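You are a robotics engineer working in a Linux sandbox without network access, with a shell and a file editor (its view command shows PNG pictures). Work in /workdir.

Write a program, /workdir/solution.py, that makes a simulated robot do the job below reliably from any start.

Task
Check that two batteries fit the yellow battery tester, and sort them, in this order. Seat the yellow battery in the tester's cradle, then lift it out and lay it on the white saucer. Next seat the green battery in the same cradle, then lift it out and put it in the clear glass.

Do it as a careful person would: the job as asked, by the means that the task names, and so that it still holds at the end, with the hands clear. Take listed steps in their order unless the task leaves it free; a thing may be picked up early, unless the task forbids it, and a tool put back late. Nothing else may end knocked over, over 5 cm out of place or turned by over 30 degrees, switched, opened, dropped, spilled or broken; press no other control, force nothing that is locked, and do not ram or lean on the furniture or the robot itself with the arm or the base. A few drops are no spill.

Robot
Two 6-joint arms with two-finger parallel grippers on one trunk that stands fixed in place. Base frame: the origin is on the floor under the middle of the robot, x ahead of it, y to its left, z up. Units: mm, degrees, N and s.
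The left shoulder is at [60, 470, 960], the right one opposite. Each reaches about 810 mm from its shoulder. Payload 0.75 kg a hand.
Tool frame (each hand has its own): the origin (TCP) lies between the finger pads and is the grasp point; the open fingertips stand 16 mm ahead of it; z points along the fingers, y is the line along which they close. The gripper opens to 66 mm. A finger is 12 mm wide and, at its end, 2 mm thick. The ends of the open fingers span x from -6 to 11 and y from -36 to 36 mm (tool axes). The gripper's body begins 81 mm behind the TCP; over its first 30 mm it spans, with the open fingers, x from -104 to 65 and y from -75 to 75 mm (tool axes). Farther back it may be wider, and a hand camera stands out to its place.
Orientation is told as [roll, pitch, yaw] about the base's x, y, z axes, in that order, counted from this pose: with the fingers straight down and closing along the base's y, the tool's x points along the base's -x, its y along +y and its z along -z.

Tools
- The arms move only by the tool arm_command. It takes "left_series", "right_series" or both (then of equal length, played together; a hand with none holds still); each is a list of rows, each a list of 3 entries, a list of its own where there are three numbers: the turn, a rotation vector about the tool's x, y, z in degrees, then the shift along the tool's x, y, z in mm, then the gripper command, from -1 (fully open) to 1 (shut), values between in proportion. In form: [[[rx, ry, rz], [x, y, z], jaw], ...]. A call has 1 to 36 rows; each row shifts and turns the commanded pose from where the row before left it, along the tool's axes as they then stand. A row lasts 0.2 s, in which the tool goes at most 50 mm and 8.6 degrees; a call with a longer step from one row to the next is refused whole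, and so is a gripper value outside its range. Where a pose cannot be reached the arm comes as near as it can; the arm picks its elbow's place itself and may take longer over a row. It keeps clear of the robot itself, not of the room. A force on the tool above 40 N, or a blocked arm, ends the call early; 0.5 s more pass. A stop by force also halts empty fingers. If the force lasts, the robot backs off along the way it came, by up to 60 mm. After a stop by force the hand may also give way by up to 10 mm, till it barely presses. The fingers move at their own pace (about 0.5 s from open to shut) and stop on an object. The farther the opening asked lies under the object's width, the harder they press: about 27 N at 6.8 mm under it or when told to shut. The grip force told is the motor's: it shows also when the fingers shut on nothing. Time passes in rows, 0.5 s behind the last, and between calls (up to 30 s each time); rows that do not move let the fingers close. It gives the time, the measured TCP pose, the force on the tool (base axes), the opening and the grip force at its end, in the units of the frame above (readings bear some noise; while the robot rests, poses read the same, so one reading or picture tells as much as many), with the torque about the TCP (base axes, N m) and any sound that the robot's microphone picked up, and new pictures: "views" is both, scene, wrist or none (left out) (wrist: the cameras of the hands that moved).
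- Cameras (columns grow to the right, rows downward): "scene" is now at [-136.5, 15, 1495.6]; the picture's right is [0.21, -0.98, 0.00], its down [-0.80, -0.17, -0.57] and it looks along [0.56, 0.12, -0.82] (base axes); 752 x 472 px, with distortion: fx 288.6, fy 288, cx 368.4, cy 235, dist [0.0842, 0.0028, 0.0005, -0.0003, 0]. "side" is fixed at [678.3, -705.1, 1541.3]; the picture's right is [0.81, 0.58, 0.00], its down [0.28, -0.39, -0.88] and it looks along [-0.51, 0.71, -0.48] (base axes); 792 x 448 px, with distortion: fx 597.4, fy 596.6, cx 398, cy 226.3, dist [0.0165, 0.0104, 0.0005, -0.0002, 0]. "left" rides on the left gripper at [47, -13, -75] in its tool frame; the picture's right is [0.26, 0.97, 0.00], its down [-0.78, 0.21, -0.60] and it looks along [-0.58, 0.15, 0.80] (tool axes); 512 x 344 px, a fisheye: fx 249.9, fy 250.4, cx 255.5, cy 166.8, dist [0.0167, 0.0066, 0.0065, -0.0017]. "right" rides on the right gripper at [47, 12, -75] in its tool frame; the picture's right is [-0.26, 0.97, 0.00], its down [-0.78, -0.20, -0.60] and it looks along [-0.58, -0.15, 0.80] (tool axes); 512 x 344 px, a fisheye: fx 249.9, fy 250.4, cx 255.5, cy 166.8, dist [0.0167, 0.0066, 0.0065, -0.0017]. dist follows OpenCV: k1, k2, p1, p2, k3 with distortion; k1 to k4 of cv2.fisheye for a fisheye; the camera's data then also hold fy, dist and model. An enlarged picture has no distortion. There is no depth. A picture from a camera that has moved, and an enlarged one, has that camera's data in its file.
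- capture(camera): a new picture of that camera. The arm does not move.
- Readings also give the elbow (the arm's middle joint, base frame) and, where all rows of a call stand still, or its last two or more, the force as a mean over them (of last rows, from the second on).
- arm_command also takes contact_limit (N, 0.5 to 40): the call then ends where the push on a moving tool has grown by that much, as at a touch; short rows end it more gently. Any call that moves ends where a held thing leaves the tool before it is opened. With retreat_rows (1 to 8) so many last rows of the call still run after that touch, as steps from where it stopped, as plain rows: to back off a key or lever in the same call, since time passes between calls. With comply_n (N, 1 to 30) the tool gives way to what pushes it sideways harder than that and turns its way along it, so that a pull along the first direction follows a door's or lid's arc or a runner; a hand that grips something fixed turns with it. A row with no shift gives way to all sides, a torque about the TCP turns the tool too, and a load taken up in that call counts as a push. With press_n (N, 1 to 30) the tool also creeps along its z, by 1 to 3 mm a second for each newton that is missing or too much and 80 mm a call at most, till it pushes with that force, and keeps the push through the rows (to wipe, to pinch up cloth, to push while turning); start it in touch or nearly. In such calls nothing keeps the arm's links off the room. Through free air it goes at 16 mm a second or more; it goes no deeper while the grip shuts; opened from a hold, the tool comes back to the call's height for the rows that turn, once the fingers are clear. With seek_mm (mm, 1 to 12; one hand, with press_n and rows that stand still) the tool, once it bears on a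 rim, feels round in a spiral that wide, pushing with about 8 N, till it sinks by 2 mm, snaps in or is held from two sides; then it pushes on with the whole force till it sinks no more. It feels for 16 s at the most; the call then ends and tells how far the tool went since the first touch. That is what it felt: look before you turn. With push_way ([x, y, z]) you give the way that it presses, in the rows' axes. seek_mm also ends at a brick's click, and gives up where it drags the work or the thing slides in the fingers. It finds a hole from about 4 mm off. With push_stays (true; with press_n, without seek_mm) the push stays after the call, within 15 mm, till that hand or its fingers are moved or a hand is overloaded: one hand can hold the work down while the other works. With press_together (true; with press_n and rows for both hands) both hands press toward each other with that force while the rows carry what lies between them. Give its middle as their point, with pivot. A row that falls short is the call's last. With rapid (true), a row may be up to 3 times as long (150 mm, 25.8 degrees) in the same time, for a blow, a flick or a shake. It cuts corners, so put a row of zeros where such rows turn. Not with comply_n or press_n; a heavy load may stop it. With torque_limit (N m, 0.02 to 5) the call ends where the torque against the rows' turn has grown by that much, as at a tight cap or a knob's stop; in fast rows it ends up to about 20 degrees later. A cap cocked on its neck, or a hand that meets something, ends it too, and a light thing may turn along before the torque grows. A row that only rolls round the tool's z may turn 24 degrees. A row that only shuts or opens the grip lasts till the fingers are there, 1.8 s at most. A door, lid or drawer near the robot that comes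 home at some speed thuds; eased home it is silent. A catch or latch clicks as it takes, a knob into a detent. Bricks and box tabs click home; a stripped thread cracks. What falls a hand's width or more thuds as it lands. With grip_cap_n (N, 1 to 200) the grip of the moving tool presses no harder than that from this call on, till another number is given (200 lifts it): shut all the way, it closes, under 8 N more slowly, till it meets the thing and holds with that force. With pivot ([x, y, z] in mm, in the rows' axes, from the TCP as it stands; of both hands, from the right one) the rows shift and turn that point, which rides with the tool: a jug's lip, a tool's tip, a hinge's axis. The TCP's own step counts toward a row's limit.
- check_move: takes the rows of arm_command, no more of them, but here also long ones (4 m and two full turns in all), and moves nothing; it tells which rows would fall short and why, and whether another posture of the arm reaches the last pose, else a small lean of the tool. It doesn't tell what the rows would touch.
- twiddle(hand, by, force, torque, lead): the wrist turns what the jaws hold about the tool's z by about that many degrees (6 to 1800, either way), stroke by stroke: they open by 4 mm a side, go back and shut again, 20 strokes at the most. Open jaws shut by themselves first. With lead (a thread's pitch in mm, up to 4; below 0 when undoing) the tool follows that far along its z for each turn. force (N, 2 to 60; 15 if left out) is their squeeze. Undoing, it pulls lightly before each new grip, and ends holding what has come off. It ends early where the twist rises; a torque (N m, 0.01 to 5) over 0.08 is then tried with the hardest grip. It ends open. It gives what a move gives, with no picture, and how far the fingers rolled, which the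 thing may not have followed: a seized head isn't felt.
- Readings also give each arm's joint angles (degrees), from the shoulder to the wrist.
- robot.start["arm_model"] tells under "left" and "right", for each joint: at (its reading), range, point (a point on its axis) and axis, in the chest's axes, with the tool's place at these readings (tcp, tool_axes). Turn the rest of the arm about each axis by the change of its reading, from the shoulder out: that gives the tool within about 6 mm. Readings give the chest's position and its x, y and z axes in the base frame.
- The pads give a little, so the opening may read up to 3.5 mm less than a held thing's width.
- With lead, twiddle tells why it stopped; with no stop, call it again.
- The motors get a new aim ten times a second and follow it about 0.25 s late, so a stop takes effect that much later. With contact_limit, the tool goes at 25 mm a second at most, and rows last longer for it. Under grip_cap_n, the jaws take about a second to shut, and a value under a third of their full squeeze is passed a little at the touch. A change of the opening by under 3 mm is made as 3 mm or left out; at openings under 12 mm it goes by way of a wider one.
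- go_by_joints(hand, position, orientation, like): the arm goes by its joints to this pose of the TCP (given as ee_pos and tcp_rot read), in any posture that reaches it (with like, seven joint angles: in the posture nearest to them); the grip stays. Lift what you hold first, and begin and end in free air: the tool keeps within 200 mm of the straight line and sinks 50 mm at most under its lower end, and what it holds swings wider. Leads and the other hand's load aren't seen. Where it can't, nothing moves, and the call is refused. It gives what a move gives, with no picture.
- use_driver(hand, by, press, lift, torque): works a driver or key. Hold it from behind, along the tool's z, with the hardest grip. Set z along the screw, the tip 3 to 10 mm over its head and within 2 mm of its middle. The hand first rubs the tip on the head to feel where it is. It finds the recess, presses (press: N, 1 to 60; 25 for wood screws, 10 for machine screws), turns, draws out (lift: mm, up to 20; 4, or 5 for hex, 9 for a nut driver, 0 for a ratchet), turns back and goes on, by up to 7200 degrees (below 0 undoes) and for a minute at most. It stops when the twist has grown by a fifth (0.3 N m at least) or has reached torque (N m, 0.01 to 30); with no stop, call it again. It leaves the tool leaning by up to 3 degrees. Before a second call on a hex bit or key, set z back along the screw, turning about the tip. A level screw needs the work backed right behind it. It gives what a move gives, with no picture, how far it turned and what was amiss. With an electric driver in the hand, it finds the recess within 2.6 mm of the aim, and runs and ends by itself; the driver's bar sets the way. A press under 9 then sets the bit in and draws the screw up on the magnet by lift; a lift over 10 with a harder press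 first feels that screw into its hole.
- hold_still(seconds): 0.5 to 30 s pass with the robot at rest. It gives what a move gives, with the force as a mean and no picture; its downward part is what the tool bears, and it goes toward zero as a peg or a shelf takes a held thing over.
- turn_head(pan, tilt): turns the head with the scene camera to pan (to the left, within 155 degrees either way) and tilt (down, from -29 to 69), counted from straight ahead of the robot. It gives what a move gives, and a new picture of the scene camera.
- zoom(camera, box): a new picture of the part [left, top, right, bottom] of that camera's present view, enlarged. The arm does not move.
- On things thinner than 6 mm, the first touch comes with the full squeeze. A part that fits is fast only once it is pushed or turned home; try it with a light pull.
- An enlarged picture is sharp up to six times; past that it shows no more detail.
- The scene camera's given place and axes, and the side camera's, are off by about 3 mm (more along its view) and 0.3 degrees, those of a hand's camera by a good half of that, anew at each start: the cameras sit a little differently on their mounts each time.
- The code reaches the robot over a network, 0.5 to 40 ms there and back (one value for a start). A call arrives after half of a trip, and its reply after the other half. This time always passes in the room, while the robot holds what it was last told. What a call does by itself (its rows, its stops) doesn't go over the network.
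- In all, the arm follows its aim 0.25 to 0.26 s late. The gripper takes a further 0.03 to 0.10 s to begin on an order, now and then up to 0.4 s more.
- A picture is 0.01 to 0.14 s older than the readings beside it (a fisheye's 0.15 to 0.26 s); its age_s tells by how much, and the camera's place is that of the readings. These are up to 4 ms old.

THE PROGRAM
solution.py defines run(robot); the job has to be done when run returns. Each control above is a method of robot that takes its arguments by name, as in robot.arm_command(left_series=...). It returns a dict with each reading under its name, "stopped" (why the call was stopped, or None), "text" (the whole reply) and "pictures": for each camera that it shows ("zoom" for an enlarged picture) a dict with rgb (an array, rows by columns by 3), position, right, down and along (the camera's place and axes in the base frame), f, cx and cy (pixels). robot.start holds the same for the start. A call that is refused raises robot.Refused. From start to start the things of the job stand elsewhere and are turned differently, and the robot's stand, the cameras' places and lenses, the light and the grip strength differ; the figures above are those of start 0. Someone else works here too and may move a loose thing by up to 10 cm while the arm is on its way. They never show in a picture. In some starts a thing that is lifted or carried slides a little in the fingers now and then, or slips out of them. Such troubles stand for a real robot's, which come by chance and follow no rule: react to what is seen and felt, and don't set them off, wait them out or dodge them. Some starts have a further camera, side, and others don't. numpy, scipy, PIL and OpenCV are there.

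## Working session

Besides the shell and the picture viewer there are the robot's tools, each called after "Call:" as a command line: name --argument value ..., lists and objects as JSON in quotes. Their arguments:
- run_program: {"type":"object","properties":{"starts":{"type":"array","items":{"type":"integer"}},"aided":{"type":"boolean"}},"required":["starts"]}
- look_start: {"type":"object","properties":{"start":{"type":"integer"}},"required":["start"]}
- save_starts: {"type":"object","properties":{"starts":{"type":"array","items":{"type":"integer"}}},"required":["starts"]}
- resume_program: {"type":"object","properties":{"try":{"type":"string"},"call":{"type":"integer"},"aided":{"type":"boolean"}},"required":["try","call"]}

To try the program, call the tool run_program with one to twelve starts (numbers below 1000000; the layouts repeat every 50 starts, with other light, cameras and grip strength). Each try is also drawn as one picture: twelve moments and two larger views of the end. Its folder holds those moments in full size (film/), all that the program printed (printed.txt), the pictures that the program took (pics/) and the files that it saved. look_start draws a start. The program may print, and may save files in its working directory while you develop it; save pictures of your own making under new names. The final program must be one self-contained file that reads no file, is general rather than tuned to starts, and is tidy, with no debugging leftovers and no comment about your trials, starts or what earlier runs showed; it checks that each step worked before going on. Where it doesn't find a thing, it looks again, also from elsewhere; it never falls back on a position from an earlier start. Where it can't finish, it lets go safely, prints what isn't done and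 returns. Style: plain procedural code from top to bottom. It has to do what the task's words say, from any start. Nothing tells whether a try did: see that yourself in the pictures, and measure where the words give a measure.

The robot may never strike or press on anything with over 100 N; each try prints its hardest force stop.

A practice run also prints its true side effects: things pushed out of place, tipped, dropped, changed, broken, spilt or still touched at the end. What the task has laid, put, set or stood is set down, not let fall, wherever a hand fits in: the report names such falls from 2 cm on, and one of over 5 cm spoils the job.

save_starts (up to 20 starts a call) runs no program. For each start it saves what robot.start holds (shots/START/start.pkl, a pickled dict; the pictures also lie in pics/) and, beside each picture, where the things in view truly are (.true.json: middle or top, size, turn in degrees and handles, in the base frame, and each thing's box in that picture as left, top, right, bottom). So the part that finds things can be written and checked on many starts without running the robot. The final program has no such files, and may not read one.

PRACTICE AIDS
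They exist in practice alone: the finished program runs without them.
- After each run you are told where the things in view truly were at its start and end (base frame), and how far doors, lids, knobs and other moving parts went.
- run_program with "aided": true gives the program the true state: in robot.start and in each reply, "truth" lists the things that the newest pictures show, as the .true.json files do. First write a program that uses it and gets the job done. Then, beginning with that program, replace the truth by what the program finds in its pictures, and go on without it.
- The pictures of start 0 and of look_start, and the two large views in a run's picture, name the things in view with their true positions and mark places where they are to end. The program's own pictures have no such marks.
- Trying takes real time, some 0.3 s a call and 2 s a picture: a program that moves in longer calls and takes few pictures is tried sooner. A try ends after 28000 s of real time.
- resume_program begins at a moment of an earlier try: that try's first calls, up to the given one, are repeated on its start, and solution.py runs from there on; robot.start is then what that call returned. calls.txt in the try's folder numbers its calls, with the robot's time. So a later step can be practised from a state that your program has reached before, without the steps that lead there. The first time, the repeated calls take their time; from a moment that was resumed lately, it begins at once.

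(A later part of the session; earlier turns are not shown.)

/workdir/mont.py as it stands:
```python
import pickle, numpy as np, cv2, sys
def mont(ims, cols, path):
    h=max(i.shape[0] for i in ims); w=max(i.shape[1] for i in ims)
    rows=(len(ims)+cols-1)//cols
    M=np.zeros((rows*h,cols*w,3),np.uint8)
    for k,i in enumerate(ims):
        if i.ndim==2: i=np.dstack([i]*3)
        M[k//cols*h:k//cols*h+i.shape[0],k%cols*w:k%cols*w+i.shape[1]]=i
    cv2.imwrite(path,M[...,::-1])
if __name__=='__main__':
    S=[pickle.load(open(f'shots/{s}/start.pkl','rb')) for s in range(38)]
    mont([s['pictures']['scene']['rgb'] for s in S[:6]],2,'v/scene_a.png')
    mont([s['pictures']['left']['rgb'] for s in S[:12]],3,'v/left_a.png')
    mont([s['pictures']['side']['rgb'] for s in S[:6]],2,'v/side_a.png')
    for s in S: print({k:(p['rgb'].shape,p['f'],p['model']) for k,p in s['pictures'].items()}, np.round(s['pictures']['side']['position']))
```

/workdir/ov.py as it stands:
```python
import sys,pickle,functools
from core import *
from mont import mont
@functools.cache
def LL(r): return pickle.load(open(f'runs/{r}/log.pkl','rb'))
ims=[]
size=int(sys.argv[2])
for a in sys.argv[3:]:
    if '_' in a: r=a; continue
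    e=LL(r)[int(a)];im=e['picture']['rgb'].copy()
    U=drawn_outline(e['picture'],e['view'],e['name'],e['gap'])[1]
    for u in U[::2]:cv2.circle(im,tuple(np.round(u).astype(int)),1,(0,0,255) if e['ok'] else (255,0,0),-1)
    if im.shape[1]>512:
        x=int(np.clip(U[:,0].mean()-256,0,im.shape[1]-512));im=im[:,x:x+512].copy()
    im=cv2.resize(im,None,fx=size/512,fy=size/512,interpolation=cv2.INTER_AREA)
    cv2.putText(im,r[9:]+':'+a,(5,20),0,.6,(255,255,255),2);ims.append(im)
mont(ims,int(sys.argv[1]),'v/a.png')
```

```bash
cd /workdir && for s in 39 89 139; do echo == $s; grep -v '^    J' runs/024_start$s/log.txt | head -36 | cut -c1-260; done
```

```text
== 39
>> search ['scene', 'tester'] call 1
>> search ['left', 'tester'] call 2
>> search ['right', 'tester'] call 3
>> search ['scene', 'tester'] call 4
>> search ['left', 'tester'] call 5
>> travel ['left'] call 6
>> search ['scene', 'tester'] call 7
>> search ['left', 'tester'] call 8
>> travel ['left'] call 9
  !! call 10 20.7 stopped in row 10 (left hand): the force on the tool passed its limit at 40 N (the readings are from after the stop) (hand on the other arm); the commanded pose is now the measured one [] [279.7, 46.2, 1043.6] 66.0 [4.5, -7.1, 4.4]
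Trying again: stopped in row 10 (left hand): the force on the tool passed its limit at 40 N (the readings are from after the stop) (hand on the other arm); the commanded pose is now the measured one
>> recover ['left', 1] call 10
>> search ['scene', 'tester'] call 11
>> search ['left', 'tester'] call 12
>> search ['right', 'tester'] call 13
>> search ['scene', 'tester'] call 14
>> search ['left', 'tester'] call 15
>> travel ['left'] call 16
>> search ['scene', 'tester'] call 17
>> search ['left', 'tester'] call 18
>> travel ['left'] call 19
>> search ['scene', 'tester'] call 20
>> search ['left', 'tester'] call 21
>> travel ['left'] call 22
>> search ['scene', 'tester'] call 23
>> search ['left', 'tester'] call 24
>> travel ['left'] call 25
>> search ['scene', 'tester'] call 26
>> search ['left', 'tester'] call 27
>> stand_back ['left'] call 28
>> travel ['left'] call 28
>> search ['scene', 'tester'] call 29
>> search ['left', 'tester'] call 30
Giving up: the tester is not to be seen
>> lay_aside ['left'] call 31
>> stand_back ['left'] call 31
== 89
>> search ['scene', 'tester'] call 1
  M0 scene tester ok share 0.99 chi 3 d [ -1.8 -10.5   5.8  -0.2   0.2   0.4] at [568.   74.1 898. ] err 
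>> stand_back ['left'] call 3
>> travel ['left'] call 3
>> stand_back ['right'] call 4
>> travel ['right'] call 4
  M1 scene tester ok share 0.99 chi 1 d [-1.  -1.2  1.4 -0.2  0.2  0. ] at [568.6  74.1 898. ] err 
>> search ['scene', 'saucer'] call 7
  M2 scene saucer ok share 1.00 chi 3 d [ 8.2  4.3 -8.   0.1 -0.4 -0. ] at [ 461.9 -135.6  880. ] err 
>> search ['scene', 'glass'] call 9
  M3 scene glass ok share 0.81 chi 1 d [ 4.9  6.6 -5.3  0.  -0.2  0. ] at [657.  145.1 880. ] err 
>> search ['scene', 'yellow battery'] call 11
  M4 scene yellow battery ok share 0.98 chi 1 d [ 1.2 -0.5  0.4 -0.  -0.5 -3.9] at [372.2 -35.  886.9] err 
>> search ['scene', 'green battery'] call 13
  M5 scene green battery ok share 1.00 chi 1 d [ 1.3 -1.  -1.3 -0.  -0.2 -3.7] at [655.3 264.2 886.9] err 
  M6 left fingers ok share 0.86 chi 2 d [-2.  -1.4 -1.6  0.1 -0.2 -0. ] at  err [-0. -0. -0. -0. -0. -0.]
>> travel ['left'] call 16
  M7 scene tester ok share 0.98 chi 1 d [-1.3 -1.5  1.8 -0.1  0.2  0. ] at [567.6  74.3 898. ] err 
  M8 left fingers ok share 1.00 chi 0 d [ 0.1  0.1 -0.1  0.  -0.   0. ] at  err [-0. -0. -0. -0. -0. -0.]
  M9 left tester ok share 0.93 chi 1 d [ 0.5  3.1  2.5 -0.5 -0.4  2.4] at [567.6  74.  898. ] err [-0.1  0.1  0.2 -0.5  0.1 -2.5]
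>> travel ['left'] call 19
  M10 scene tester ok share 0.98 chi 1 d [-0.9 -1.1  1.3 -0.1  0.2 -0. ] at [567.7  74.1 898. ] err 
  M11 left fingers ok share 0.97 chi 0 d [ 0. -0. -0.  0. -0. -0.] at  err [-0.1  0.1  0.2 -0.5  0.1 -2.5]
  M12 left tester FAIL share 0.43 chi 0 d [-0.6 -0.1  0.2 -0.1  0.1  0. ] at [567.7  74.  898. ] err [-0.1  0.1  0.2 -0.5  0.1 -2.5]
Trying again: the tester was not where it had been seen
>> recover ['left', 1] call 22
  M13 left fingers ok share 0.97 chi 0 d [ 0.   0.  -0.1  0.  -0.  -0. ] at  err [-0.1  0.1  0.2 -0.5  0.1 -2.5]
>> travel ['left'] call 23
  M14 scene tester ok share 0.98 chi 1 d [-0.8 -0.9  1.  -0.1  0.1 -0. ] at [567.8  74.  898. ] err 
  M15 left fingers ok share 1.00 chi 0 d [ 0.   0.1 -0.   0.  -0.1  0. ] at  err [-0.1  0.1  0.2 -0.5  0.1 -2.5]
  M16 left tester ok share 0.93 chi 0 d [-0.3 -0.   0.3 -0.1  0.1  0. ] at [567.9  73.9 898. ] err [-0.1  0.1  0.2 -0.6 -0.  -2.5]
>> travel ['left'] call 26
  M17 scene tester ok share 0.98 chi 0 d [-0.6 -0.7  0.8 -0.1  0.1  0. ] at [568.   73.9 898. ] err 
  M18 left fingers ok share 0.97 chi 0 d [ 0. -0.  0.  0. -0. -0.] at  err [-0.1  0.1  0.2 -0.6 -0.  -2.5]
  M19 left tester FAIL share 0.39 chi 0 d [-0.5 -0.1  0.1 -0.1  0.1  0.1] at [568.   73.9 898. ] err [-0.1  0.1  0.2 -0.6 -0.  -2.5]
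Trying again: the tester was not where it had been seen
== 139
>> search ['scene', 'tester'] call 1
>> search ['left', 'tester'] call 2
  M0 left tester ok share 0.99 chi 2 d [ 2.7  7.2  0.9 -0.4  0.2 -2.2] at [563.   76.7 898. ] err [ 0.8  0.1  0.2 -0.4 -0.3  0.3]
>> stand_back ['left'] call 4
>> travel ['left'] call 4
>> stand_back ['right'] call 5
>> travel ['right'] call 5
  M1 scene tester ok share 0.96 chi 5 d [  0.8 -11.4   7.2  -0.1   0.4  -2.1] at [561.8  70.5 898. ] err 
>> search ['scene', 'saucer'] call 8
  M2 scene saucer ok share 1.00 chi 2 d [ 6.9  3.2 -6.7  0.  -0.3 -0. ] at [ 454.7 -139.   880. ] err 
>> search ['scene', 'glass'] call 10
  M3 scene glass ok share 0.85 chi 1 d [ 4.7  4.9 -4.5  0.2 -0.2  0. ] at [651.1 141.8 880. ] err 
>> search ['scene', 'yellow battery'] call 12
  M4 scene yellow battery ok share 1.00 chi 2 d [ 0.6 -1.9  0.4 -0.  -0.4 -6. ] at [365.4 -37.7 886.9] err 
>> search ['scene', 'green battery'] call 14
  M5 scene green battery ok share 1.00 chi 1 d [ 2.6 -1.  -1.3 -0.  -0.   4.1] at [648.7 261.1 886.9] err 
  M6 left fingers ok share 0.81 chi 1 d [ 0.6 -0.   0.7 -0.1  0.1  0.3] at  err [ 1.   0.2  0.3 -0.4 -0.3 -0. ]
>> travel ['left'] call 17
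  go [ 415.4  166.4 1036. ] miss [-0.1  1.3 -2.5] tilt [-0.2 -0.4  0.2] F 8 c19
  M7 scene tester ok share 0.94 chi 3 d [-1.7 -2.1  2.4 -0.1  0.4  0. ] at [561.1  70.9 898. ] err 
  M8 left fingers ok share 1.00 chi 1 d [ 0.1  0.1 -0.1 -0.   0.   0.2] at  err [ 1.   0.2  0.2 -0.4 -0.3 -0.1]
  M9 left tester ok share 0.98 chi 3 d [ 4.9  0.4 -0.9 -0.2  0.1  1.2] at [562.7  69.3 898. ] err [ 0.7 -0.4  1.  -0.5 -0.4 -1.6]
>> travel ['left'] call 21
  M10 scene tester ok share 0.97 chi 2 d [-1.2 -1.4  1.6 -0.1  0.3  0. ] at [562.8  69.3 898. ] err 
  M11 left fingers ok share 0.99 chi 0 d [ 0.1 -0.  -0.   0.   0.   0.1] at  err [ 0.7 -0.4  1.  -0.5 -0.4 -1.6]
  M12 left tester FAIL share 0.41 chi 0 d [ 0.   0.2  0.  -0.   0.  -0.1] at [562.8  69.3 898. ] err [ 0.7 -0.4  1.  -0.5 -0.4 -1.6]
Trying again: the tester was not where it had been seen
>> recover ['left', 1] call 24
  M13 left fingers ok share 0.99 chi 0 d [ 0.  -0.  -0.   0.   0.   0.1] at  err [ 0.7 -0.4  1.  -0.4 -0.4 -1.6]
>> travel ['left'] call 25
  M14 scene tester ok share 0.98 chi 1 d [-0.8 -0.9  1.1 -0.1  0.2 -0.1] at [562.9  69.3 898. ] err 
  M15 left fingers ok share 1.00 chi 0 d [ 0.   0.  -0.  -0.  -0.   0.1] at  err [ 0.7 -0.4  1.  -0.4 -0.4 -1.6]
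  M16 left tester ok share 0.96 chi 0 d [ 0.5 -0.   0.1 -0.2  0.1  0.1] at [563.1  69.1 898. ] err [ 0.7 -0.4  1.1 -0.6 -0.5 -1.7]
>> travel ['left'] call 28
  M17 scene tester ok share 0.98 chi 1 d [-0.8 -0.9  1.  -0.   0.2  0.1] at [563.2  69.1 898. ] err 
  M18 left fingers ok share 0.97 chi 0 d [ 0.  -0.  -0.   0.  -0.   0.1] at  err [ 0.7 -0.4  1.  -0.6 -0.5 -1.7]
```

```bash
cd /workdir && ls runs/024_start39/pics | head -40 | tr '\n' ' '; cat runs/024_start39/pics/002_zoom.json 2>/dev/null | head -30; python ov.py 2 512 024_start89 0 9 12 024_start139 12
```

```text
000_left.json 000_left.png 000_right.json 000_right.png 000_scene.json 000_scene.png 000_side.json 000_side.png 001_scene.json 001_scene.png 002_zoom.json 002_zoom.png 003_left.json 003_left.png 004_right.json 004_right.png 005_zoom.json 005_zoom.png 006_left.json 006_left.png 010_zoom.json 010_zoom.png 011_left.json 011_left.png 014_scene.json 014_scene.png 015_zoom.json 015_zoom.png 016_left.json 016_left.png 017_right.json 017_right.png 018_zoom.json 018_zoom.png 019_left.json 019_left.png 022_zoom.json 022_zoom.png 023_left.json 023_left.png {"position": [-126.8, 7.3, 1507.6], "right": [0.0911, -0.9958, 0.0], "down": [-0.7162, -0.0655, -0.6948], "along": [0.6919, 0.0633, -0.7192], "f": 454.5, "cx": 391.1, "cy": 212.0, "age_s": 0.025}
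```

View /workdir/v/a.png

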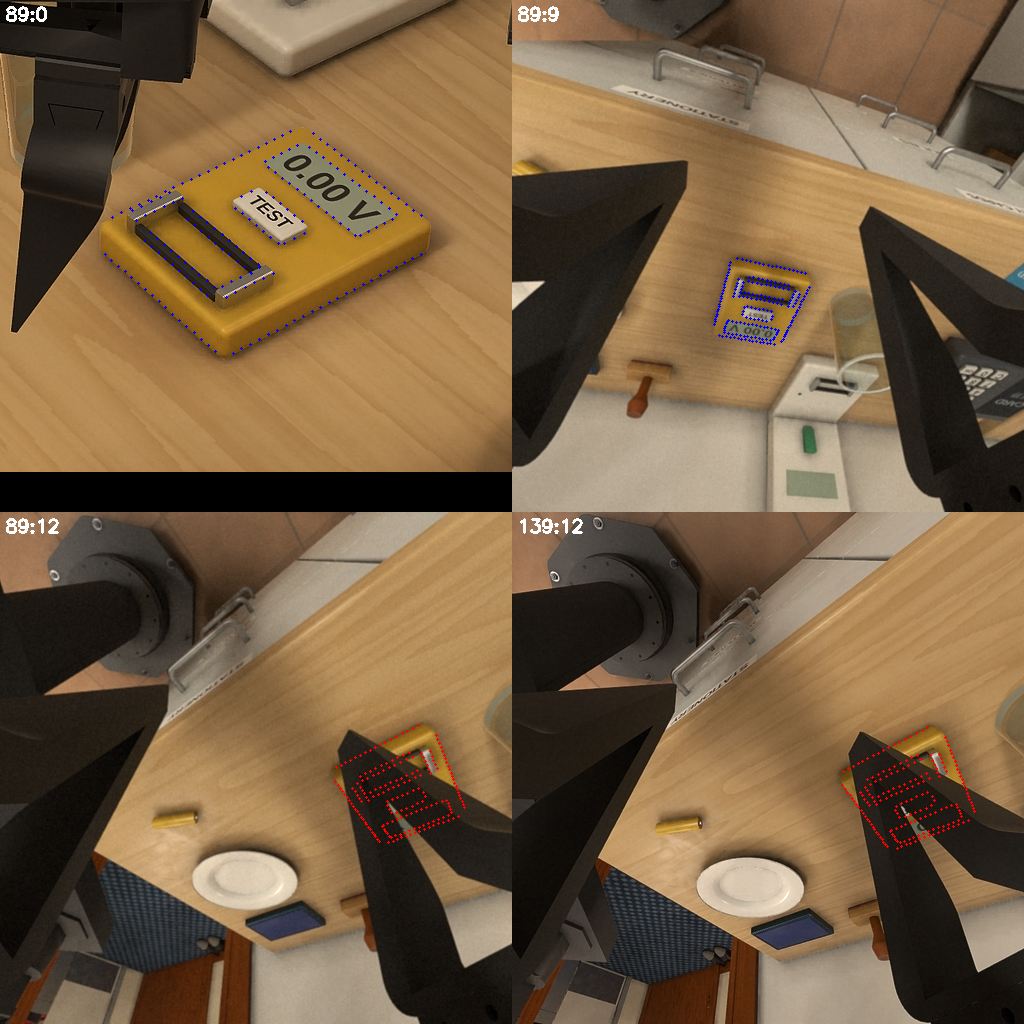

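```bash
cd /workdir && wc -l core.py core_021.py dev.py && cat core.py | sed -n 1,420p
```

```text
  1253 core.py
  1203 core_021.py
    63 dev.py
  2519 total
"""Seat two batteries in the tester in turn, then put the yellow one on the saucer and the green one in the glass.

The head camera finds the things. Their outlines are then fitted in enlarged pictures, and one Kalman filter keeps
their poses together with the errors of the joints and of the cameras' mounts. Lengths are in mm, angles in degrees,
and a pose is a 4 x 4 matrix.
"""
from itertools import product
from types import SimpleNamespace

import cv2
import numpy as np
from numpy.linalg import inv, norm
from scipy.ndimage import map_coordinates
from scipy.spatial.transform import Rotation

HANDS = ("left", "right")
SIDES = {"left": 1, "right": -1}
BATTERIES = ("yellow battery", "green battery")
THINGS = ("tester", "saucer", "glass") + BATTERIES
STATES = HANDS + THINGS + ("scene camera", "left camera", "right camera")
JOINTS = [0, 1, 3, 4, 5, 6]
ELBOW, WRIST = 2, 4

COUNTER = 880.0
# Where the tester is looked for, in the base's axes, and where the other things are, in the tester's.
ROBOT_AREA, COUNTER_AREA = ((160, 820), (-400, 560)), ((-180, 240), (-400, 400))
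# Where the left hand goes to look round: x and y from the middle of the area's near edge, height, and turn of the wrist.
LOOKOUTS = ((130, -20, 200, -35), (130, -150, 150, -40), (150, 150, 190, -115), (130, 270, 170, -60))
BATTERY_RADIUS, BATTERY_HALF = 6.9, 24.2
GLASS_HEIGHT, GLASS_FLOOR, GLASS_RIM, GLASS_FLOOR_RADIUS, GLASS_WALL = 92.0, 12.0, 33.6, 25.5, 3.6
SAUCER_RADII, SAUCER_HEIGHTS = (0, 36, 48, 70), (5, 5, 15, 18)

# The tester's parts about the middle of the cradle's floor: middle, half size, rounding, edge directions, yellow or not.
TESTER_PARTS = (
    ((37.9, 0, -9), (60, 45, 9), 4.9, (0, 1), 1),
    ((12, 0, 2.1), (2, 26, 2.1), 1.5, (1,), -1),
    ((-12, 0, 2.1), (2, 26, 2.1), 1.5, (1,), -1),
    ((0, 30.9, 7), (14, 3, 0.1), 0, (0,), -1),
    ((0, -30.9, 7), (14, 3, 0.1), 0, (0,), -1),
    ((40, 0, 1.9), (8, 17, 1.9), 1, (0, 1), -1),
    ((75, 0, 0.2), (12, 32, 0.1), 0, (0, 1), -1),
)
TESTER_BODY = np.array([(x, y, z) for z in (-18, 2.5) for y in (-45, 45) for x in (-22.1, 97.9)])
TESTER_HEIGHT, RAIL_HEIGHT = 18.0, 4.8

# Sections of a finger in the tool frame: z, x from and to, y from and to (counted from half the opening).
FINGER = ((16, -1.3, 8.6, -0.15, 1.5), (-28, -17.5, 17.2, 4.3, 21.3), (-39, -22, 20, 5, 25), (-46, -31, 31, 4, 26),
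          (-58, -30, 30, 4, 26))
# Boxes round the rail, the two camera housings and the wrist, in the tool frame.
HAND_BODY = (((-32, -78, -100), (14, 78, -76)), ((-108, -24, -135), (-55, 24, -92)), ((44, -24, -94), (66, 24, -72)),
             ((-40, -28, -200), (22, 28, -100)))
LINK_RADIUS = 20.0
GRIP_POINT = np.array([3.5, 0, 12])
FINGERS_DOWN = np.diag([-1.0, 1, -1, 1])
APPROACH_GAP, CRADLE_GAP, RELEASE_GAP, LOOSE_GAP = 27.0, 23.0, 18.5, 16.5
# How far the hand may roll about a battery's axis; in the wide rolls its lower finger scoops along the ground.
SLIGHT_ROLLS, WIDE_ROLLS = (0, -7, 7, -15, 15), (-20, 20, -25, 25, -30, 30, -35, 35, -40, 40)
EASY_REACH, FULL_REACH, LEANING_REACH, WRIST_LIMIT = 552.0, 596.0, 612.0, 120.0
FRICTION = np.array([0.15, 1.1, 0.35, 0.1, 0.2, 0.15])
LEAST_STEP = np.array([0.05, 0.1, 0.2, 0.1, 0.08, 0.2])
JOINT_DOUBT = np.array([1.2, 1, 1, 2.5, 2, 2.5])
NUDGE = (2, 2, 0, 0, 0, 1.5)
ATTEMPTS = 14


# ---------------------------------------------------------------- geometry

def pose(shift=(0, 0, 0), turn=(0, 0, 0)):
    matrix = np.eye(4)
    matrix[:3, :3] = cv2.Rodrigues(np.radians(np.array(turn, float)))[0]
    matrix[:3, 3] = shift
    return matrix


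def twist(matrix):
    """Shift and rotation vector of a pose."""
    return np.r_[matrix[:3, 3], Rotation.from_matrix(matrix[:3, :3]).as_rotvec(degrees=True)]


def apply(matrix, points):
    return np.asarray(points, float) @ matrix[:3, :3].T + matrix[:3, 3]


def unit(vectors):
    return vectors / (norm(vectors, axis=-1, keepdims=True) + 1e-12)


def heading_of(vector):
    return np.degrees(np.arctan2(vector[1], vector[0]))


def raised(matrix, height):
    return pose((0, 0, height)) @ matrix


def box_corners(low, high):
    return np.array([(x, y, z) for z in (low[2], high[2]) for y in (low[1], high[1]) for x in (low[0], high[0])], float)


def fill(corners, counts):
    """A grid of points through the solid with these eight corners."""
    x, y, z = (np.linspace((1, 0), (0, 1), count) for count in counts)
    return np.einsum("ak,bj,ci,kjid->abcd", z, y, x, corners.reshape(2, 2, 2, 3)).reshape(-1, 3)


def finger_solids(gap, sections=FINGER):
    return [np.array([(x, side * (gap / 2 + y), z) for z, *bounds in pair for y in bounds[2:] for x in bounds[:2]])
            for pair in zip(sections, sections[1:]) for side in (1, -1)]


def hand_points(gap):
    fingers = finger_solids(gap)
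    return np.vstack([fill(solid, (3, 2, 30)) for solid in fingers[:2]] + [fill(solid, (3, 2, 3)) for solid in fingers[2:]]
                     + [fill(box_corners(*box), (3, 7, 3)) for box in HAND_BODY])


def battery_points():
    angles = np.radians(np.arange(0, 360, 30))
    return np.array([(x, 7 * np.cos(a), 7 * np.sin(a)) for x in (-25, 0, 25) for a in angles])


# ---------------------------------------------------------------- outlines: points and outward normals, seen from an eye

def solid_outline(corners, rounding, directions, eye):
    points, normals = [], []
    for direction, index in product(directions, range(8)):
        if index >> direction & 1:
            continue
        first, last = corners[index], corners[index | 1 << direction]
        normal = unit(np.cross(last - first, first - eye))
        depths = (corners - first) @ normal
        if depths.max() > 1e-6 and depths.min() < -1e-6:
            continue
        normal = -normal * np.sign(depths.sum())
        inset = 1.3 * unit(last - first)
        edge = np.linspace(first + inset, last - inset, int(norm(last - first) / 2.4))
        points.append(edge + rounding * normal)
        normals.append(np.tile(normal, (len(edge), 1)))
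    return np.vstack(points), np.vstack(normals)


def ring_outline(radius, height, thickness, sides, eye):
    angles = np.radians(np.arange(0, 360, 5))
    radial = np.c_[np.cos(angles), np.sin(angles), 0 * angles]
    circle = radius * radial + (0, 0, height)
    normals = unit(np.cross(circle - eye, np.cross((0, 0, 1), radial)))
    return [(circle + side * thickness / 2 * normals, side * normals) for side in sides]


def battery_outline(eye):
    axis = np.array([1.0, 0, 0])
    toward = unit(eye * (0, 1, 1))
    across = np.cross(axis, toward)
    grazing = np.arccos(min(1, BATTERY_RADIUS / norm(eye[1:])))
    pieces = []
    for side in (1, -1):
        normal = np.cos(grazing) * toward + side * np.sin(grazing) * across
        line = np.outer(np.linspace(2 - BATTERY_HALF, BATTERY_HALF - 2, 20), axis)
        pieces.append((line + BATTERY_RADIUS * normal, np.tile(normal, (20, 1))))
        angles = np.linspace(-1.1, 1.1, 10) + (np.pi if side * eye[0] > BATTERY_HALF else 0)
        radial = np.outer(np.cos(angles), toward) + np.outer(np.sin(angles), across)
        arc = side * BATTERY_HALF * axis + (BATTERY_RADIUS - 0.3) * radial
        normals = unit(np.cross(np.cross(axis, radial), arc - eye))
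        pieces.append((arc, normals * np.sign(side * normals[:, :1])))
    return pieces


def outline(name, eye, gap=0):
    if name == "tester":
        pieces = []
        for middle, half, rounding, directions, sign in TESTER_PARTS:
            inner = np.array(half) - rounding
            points, normals = solid_outline(box_corners(middle - inner, middle + inner), rounding, directions, eye)
            pieces.append((points, sign * normals))
    elif name == "glass":
        pieces = ring_outline(GLASS_RIM, GLASS_HEIGHT - 0.8, GLASS_WALL, (1, -1), eye)
    elif name == "saucer":
        pieces = ring_outline(SAUCER_RADII[-1] - 0.7, SAUCER_HEIGHTS[-1] - 1, 2, (1,), eye)
    elif name == "fingers":
        pieces = [solid_outline(solid, 0, (0, 2), eye) for solid in finger_solids(gap, FINGER[:2])]
        pieces = [(points[points[:, 2] > -20], normals[points[:, 2] > -20]) for points, normals in pieces]
    else:
        pieces = battery_outline(eye)
    return np.vstack([points for points, _ in pieces]), np.vstack([normals for _, normals in pieces])


# ---------------------------------------------------------------- pictures

def told_pose(picture):
    matrix = pose(picture["position"])
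    matrix[:3, :3] = Rotation.from_matrix(np.c_[picture["right"], picture["down"], picture["along"]]).as_matrix()
    return matrix


def pixels(picture, points):
    """Where points that are given in the camera's frame show in its picture."""
    flat = points[:, :2] / np.maximum(points[:, 2:], 1)
    radius = norm(flat, axis=1, keepdims=True) + 1e-9
    if picture.get("model") == "fisheye":
        angle = np.arctan(radius)
        flat = flat * angle / radius * np.polyval([*picture["dist"][::-1], 1], angle ** 2)
    elif picture.get("model") == "radial":
        flat = flat * np.polyval([picture["dist"][1], picture["dist"][0], 1], radius ** 2)
    return flat * (picture["f"], picture.get("fy", picture["f"])) + (picture["cx"], picture["cy"])


def sample(image, places, outside=np.nan):
    return map_coordinates(image, [places[..., 1], places[..., 0]], order=1, cval=outside)


def log_colours(rgb):
    return np.log(cv2.GaussianBlur(rgb.astype(np.float32), (0, 0), 0.7) + 5)


def likeness(rgb, name, scale):
    """How much each pixel looks like the thing: about 1 on it and 0 round it. The scale is in pixels to a millimetre."""
    red, green, blue = cv2.split(log_colours(rgb))
    if name in ("tester", "yellow battery"):
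        return np.clip(np.minimum((green - blue - 0.4) / 0.6, (0.56 - red + green) / 0.12), 0, 1.1)
    if name == "green battery":
        return np.clip(np.minimum((green - red + 0.15) / 0.6, (green - blue + 0.05) / 0.2), 0, 1)
    if name == "fingers":
        return np.clip((np.log(130) - red) / 0.8, 0, 1)
    pale = np.clip(1.2 - abs(blue - red + 0.1) / 0.5, 0, 1) * np.clip((red - np.log(45)) / 0.6, 0, 1)
    if name == "saucer":
        return pale
    width = int(7 * scale) | 1
    ridge = cv2.morphologyEx(blue, cv2.MORPH_TOPHAT, np.ones((width, width)))
    return np.clip((ridge - 0.03) / 0.2, 0, 1) * np.minimum(1.5 * pale, 1)


def drawn_outline(picture, view, name, gap):
    """The outline's points, their pixels, their normals in the picture and the pixels to a millimetre."""
    points, normals = outline(name, inv(view)[:3, 3], gap)
    places = pixels(picture, apply(view, points))
    outward = pixels(picture, apply(view, points + normals)) - places
    return points, places, unit(outward), np.median(norm(outward, axis=1))


def slide_outline(picture, colour, view, name, gap, span):
    """The view, shifted across the line of sight to where the outline matches best."""
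    points, places, outward, scale = drawn_outline(picture, view, name, gap)
    steps = np.linspace(-span, span, 2 * int(span) + 1) * scale
    shifts = np.array(list(product(steps, steps)))[:, None]
    contrast = sample(colour, places - 1.7 * scale * outward + shifts) - sample(colour, places + 1.7 * scale * outward + shifts)
    shift = shifts[np.nan_to_num(contrast).sum(axis=1).argmax(), 0]
    middle = apply(view, points.mean(axis=0))
    ways = unit(np.array([np.cross((0, 1, 0), middle), np.cross(middle, (1, 0, 0))]))
    rates = pixels(picture, middle + ways) - pixels(picture, middle[None])
    return pose(np.linalg.solve(rates.T, shift) @ ways) @ view


def find_edges(colour, channels, places, outward, reach):
    """How far out from each place the thing's colour ends, and whether it does."""
    steps = np.arange(-reach - 2, reach + 2.01, 0.5)
    lines = places[:, None] + steps[:, None] * outward[:, None]
    profile = sample(colour, lines)
    drop = np.nan_to_num(profile[:, :-8] - profile[:, 8:])
    steep = np.nan_to_num(profile[:, 3:-5] - profile[:, 5:-3])
    best = ((drop + steep) * (1 - 0.4 * abs(steps[4:-4]) / reach)).argmax(axis=1)
    rows = np.arange(len(places))
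    shades = np.stack([sample(channel, lines, 0) for channel in channels], axis=-1)
    change = np.einsum("ijk,ik->ij", np.diff(shades, axis=1), shades[rows, best + 8] - shades[rows, best])
    between = steps[:-1] + 0.25
    near = abs(between - steps[best + 4][:, None]) < 2.3
    weights = np.maximum(change, 0) * np.maximum(np.nan_to_num(-np.diff(profile)), 0) ** 2 * near + 1e-9
    return weights @ between / weights.sum(axis=1), drop[rows, best] > 0.22


def fit_outline(picture, colour, expected, spread, name, gap, least_shown):
    """Fit the thing's pose near the expected view: its change, the covariance left and the share of edges that agree."""
    span = np.clip(4 * np.sqrt(np.linalg.eigvalsh(spread[:3, :3])[-1]), 4, 25)
    change = np.r_[twist(inv(expected) @ slide_outline(picture, colour, expected, name, gap, span)), 0]
    channels = cv2.split(cv2.GaussianBlur(picture["rgb"].astype(np.float32), (0, 0), 0.6))
    # The seventh unknown is how far blur puts all edges out of place.
    prior = np.diag([0.0] * 6 + [4.0])
    prior[:6, :6] = inv(spread)
    for reach in (3, 2, 1.2, 0.8, 0.8):
        points, places, outward, scale = drawn_outline(picture, expected @ pose(change[:3], change[3:6]), name, gap)
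        reach = max(2.5, round(reach * scale))
        offsets, found = find_edges(colour, channels, places, outward, reach)
        for _ in range(3):
            trials = change + np.vstack([np.zeros(7), 0.01 * np.eye(7)])
            misses = np.array([((pixels(picture, apply(expected @ pose(trial[:3], trial[3:6]), points)) - places)
                                * outward).sum(axis=1) + trial[6] - offsets for trial in trials])
            slopes = 100 * (misses[1:] - misses[0])
            weights = found / (1 + (5 * misses[0] / reach) ** 2)
            information = slopes * weights @ slopes.T + prior
            change = change - np.linalg.solve(information, slopes @ (weights * misses[0]) + prior @ change)
    agree = found & (abs(misses[0]) < max(1.2, 0.45 * scale))
    shown = np.isfinite(sample(colour, places + 2 * outward) + sample(colour, places - 2 * outward))
    return change[:6], inv(information)[:6, :6], agree.sum() / max(shown.sum(), least_shown * len(points))


# ---------------------------------------------------------------- the arms' kinematics

def chain(model, joints):
    """The tool's pose in the chest's frame, and a point on each joint's axis with its direction."""
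    moved, points, axes = np.eye(4), [], []
    for index, angle in zip(JOINTS, joints):
        axis, point = unit(np.array(model["axis"][index])), np.array(model["point"][index])
        points.append(apply(moved, point))
        axes.append(moved[:3, :3] @ axis)
        turn = pose(turn=axis * (angle - model["at"][index]))
        turn[:3, 3] = point - turn[:3, :3] @ point
        moved = moved @ turn
    return moved, np.array(points), np.array(axes)


def forward(arm, joints):
    return arm.chest @ chain(arm.model, joints)[0] @ arm.tool


def stretch(arm, target):
    """The way from the shoulder to the wrist."""
    return apply(target, arm.wrist) - arm.shoulder


def inverse(arm, target, guess, locked=()):
    """The joint angles near the guess for a tool pose, or for the nearest pose within reach.

    Locked joints keep their angles, and the tool leans instead.
    """
    way = stretch(arm, target)
    joints, target = np.array(guess, float), inv(arm.chest) @ pose(unit(way) * min(0, FULL_REACH - norm(way))) @ target
    lever = 20 if locked else 200
    for _ in range(40):
        moved, points, axes = chain(arm.model, joints)
        tool = moved @ arm.tool
        error = np.r_[target[:3, 3] - tool[:3, 3], lever * np.radians(twist(target @ inv(tool))[3:])]
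        slopes = np.c_[np.cross(axes, tool[:3, 3] - points), lever * axes]
        slopes[list(locked)] = 0
        step = np.degrees(np.linalg.solve(slopes @ slopes.T + 4 * np.eye(6), slopes @ error))
        joints += step / max(1, abs(step).max() / 25)
        joints[ELBOW] = max(joints[ELBOW], 18)
        if abs(step).max() < 0.05:
            break
    return joints


def posture(arm, target):
    """The true joint angles for a tool pose, with the elbow up and the forearm untwisted."""
    moved, points, axes = chain(arm.model, (0, 20, 70, 0, 80, 0))
    waist = heading_of(target[:3, 3] - apply(arm.chest, points[1])) * np.sign(axes[0, 2])
    joints = np.array([waist, 20, 70, 0, 80, 0])
    turn = inv(forward(arm, joints)) @ target
    joints[5] = heading_of(turn[:, 0]) * np.sign(axes[5] @ (moved @ arm.tool)[:3, 2])
    joints = inverse(arm, target, joints)
    joints[5] = (joints[5] + 180) % 360 - 180
    return joints


def read_pose(reply, hand):
    matrix = pose(reply[hand + "_ee_pos"])
    matrix[:3, :3] = Rotation.from_euler("xyz", reply[hand + "_tcp_rot"], degrees=True).as_matrix()
    return matrix @ FINGERS_DOWN


# ---------------------------------------------------------------- what is known of the arms, the cameras and the things

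def slot(name):
    return slice(6 * STATES.index(name), 6 * STATES.index(name) + 6)


def doubt(world, name, deviations):
    world.covariance[slot(name), slot(name)] += np.diag(np.square(deviations))


def assume(world, name, frame, deviations):
    world.frames[name] = frame
    world.covariance[slot(name), :] = world.covariance[:, slot(name)] = 0
    doubt(world, name, deviations)


def new_world(robot):
    start = robot.start
    world = SimpleNamespace(robot=robot, arms={}, frames={}, holder={}, tested=set(), dropped=set(), just_seen=set(),
                            counter=np.eye(4), area=ROBOT_AREA, bare_tester=None, lenses=dict(start["pictures"]),
                            covariance=np.zeros([6 * len(STATES)] * 2))
    for hand in HANDS:
        model = start["arm_model"][hand]
        arm = SimpleNamespace(model=model, chest=pose(start["chest position"]), tool=pose(model["tcp"]),
                              errors=np.zeros(6), sag=np.zeros(6), chosen=[], troublesome=[],
                              gap=start[hand + "_finger_gap"], asked_gap=start[hand + "_finger_gap"])
        arm.tool[:3, :3] = Rotation.from_matrix(np.array(model["tool_axes"]).T).as_matrix()
        arm.shoulder = apply(arm.chest, model["point"][1])
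        arm.wrist = apply(inv(arm.tool), model["point"][5])
        arm.joints = inverse(arm, read_pose(start, hand), np.array(start[hand + "_joint angles"])[JOINTS])
        arm.aim = arm.joints.copy()
        world.arms[hand] = arm
        doubt(world, hand, JOINT_DOUBT)
        mount = inv(read_pose(start, hand)) @ told_pose(start["pictures"][hand])
        assume(world, hand + " camera", mount, (2, 2, 3, 0.2, 0.2, 0.2))
    return world


def tool_pose(world, hand, change=0):
    arm = world.arms[hand]
    return forward(arm, arm.joints + arm.errors + change)


def frame_of(world, name, change):
    return world.frames[name] @ pose(*change[slot(name)].reshape(2, 3))


def camera_pose(world, camera, change):
    mount = told_pose(world.lenses[camera]) if camera == "scene" else tool_pose(world, camera, change[slot(camera)])
    return mount @ frame_of(world, camera + " camera", change)


def view_of(world, camera, name, change=np.zeros(6 * len(STATES))):
    """The thing's pose in the camera's frame, if the estimate were changed by so much."""
    if name == "fingers":
        return inv(frame_of(world, camera + " camera", change))
    view = inv(camera_pose(world, camera, change))
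    return view if name == "room" else view @ frame_of(world, name, change)


def silhouette(picture, solids):
    """The pixels that these convex solids cover; their corners are given in the camera's frame."""
```

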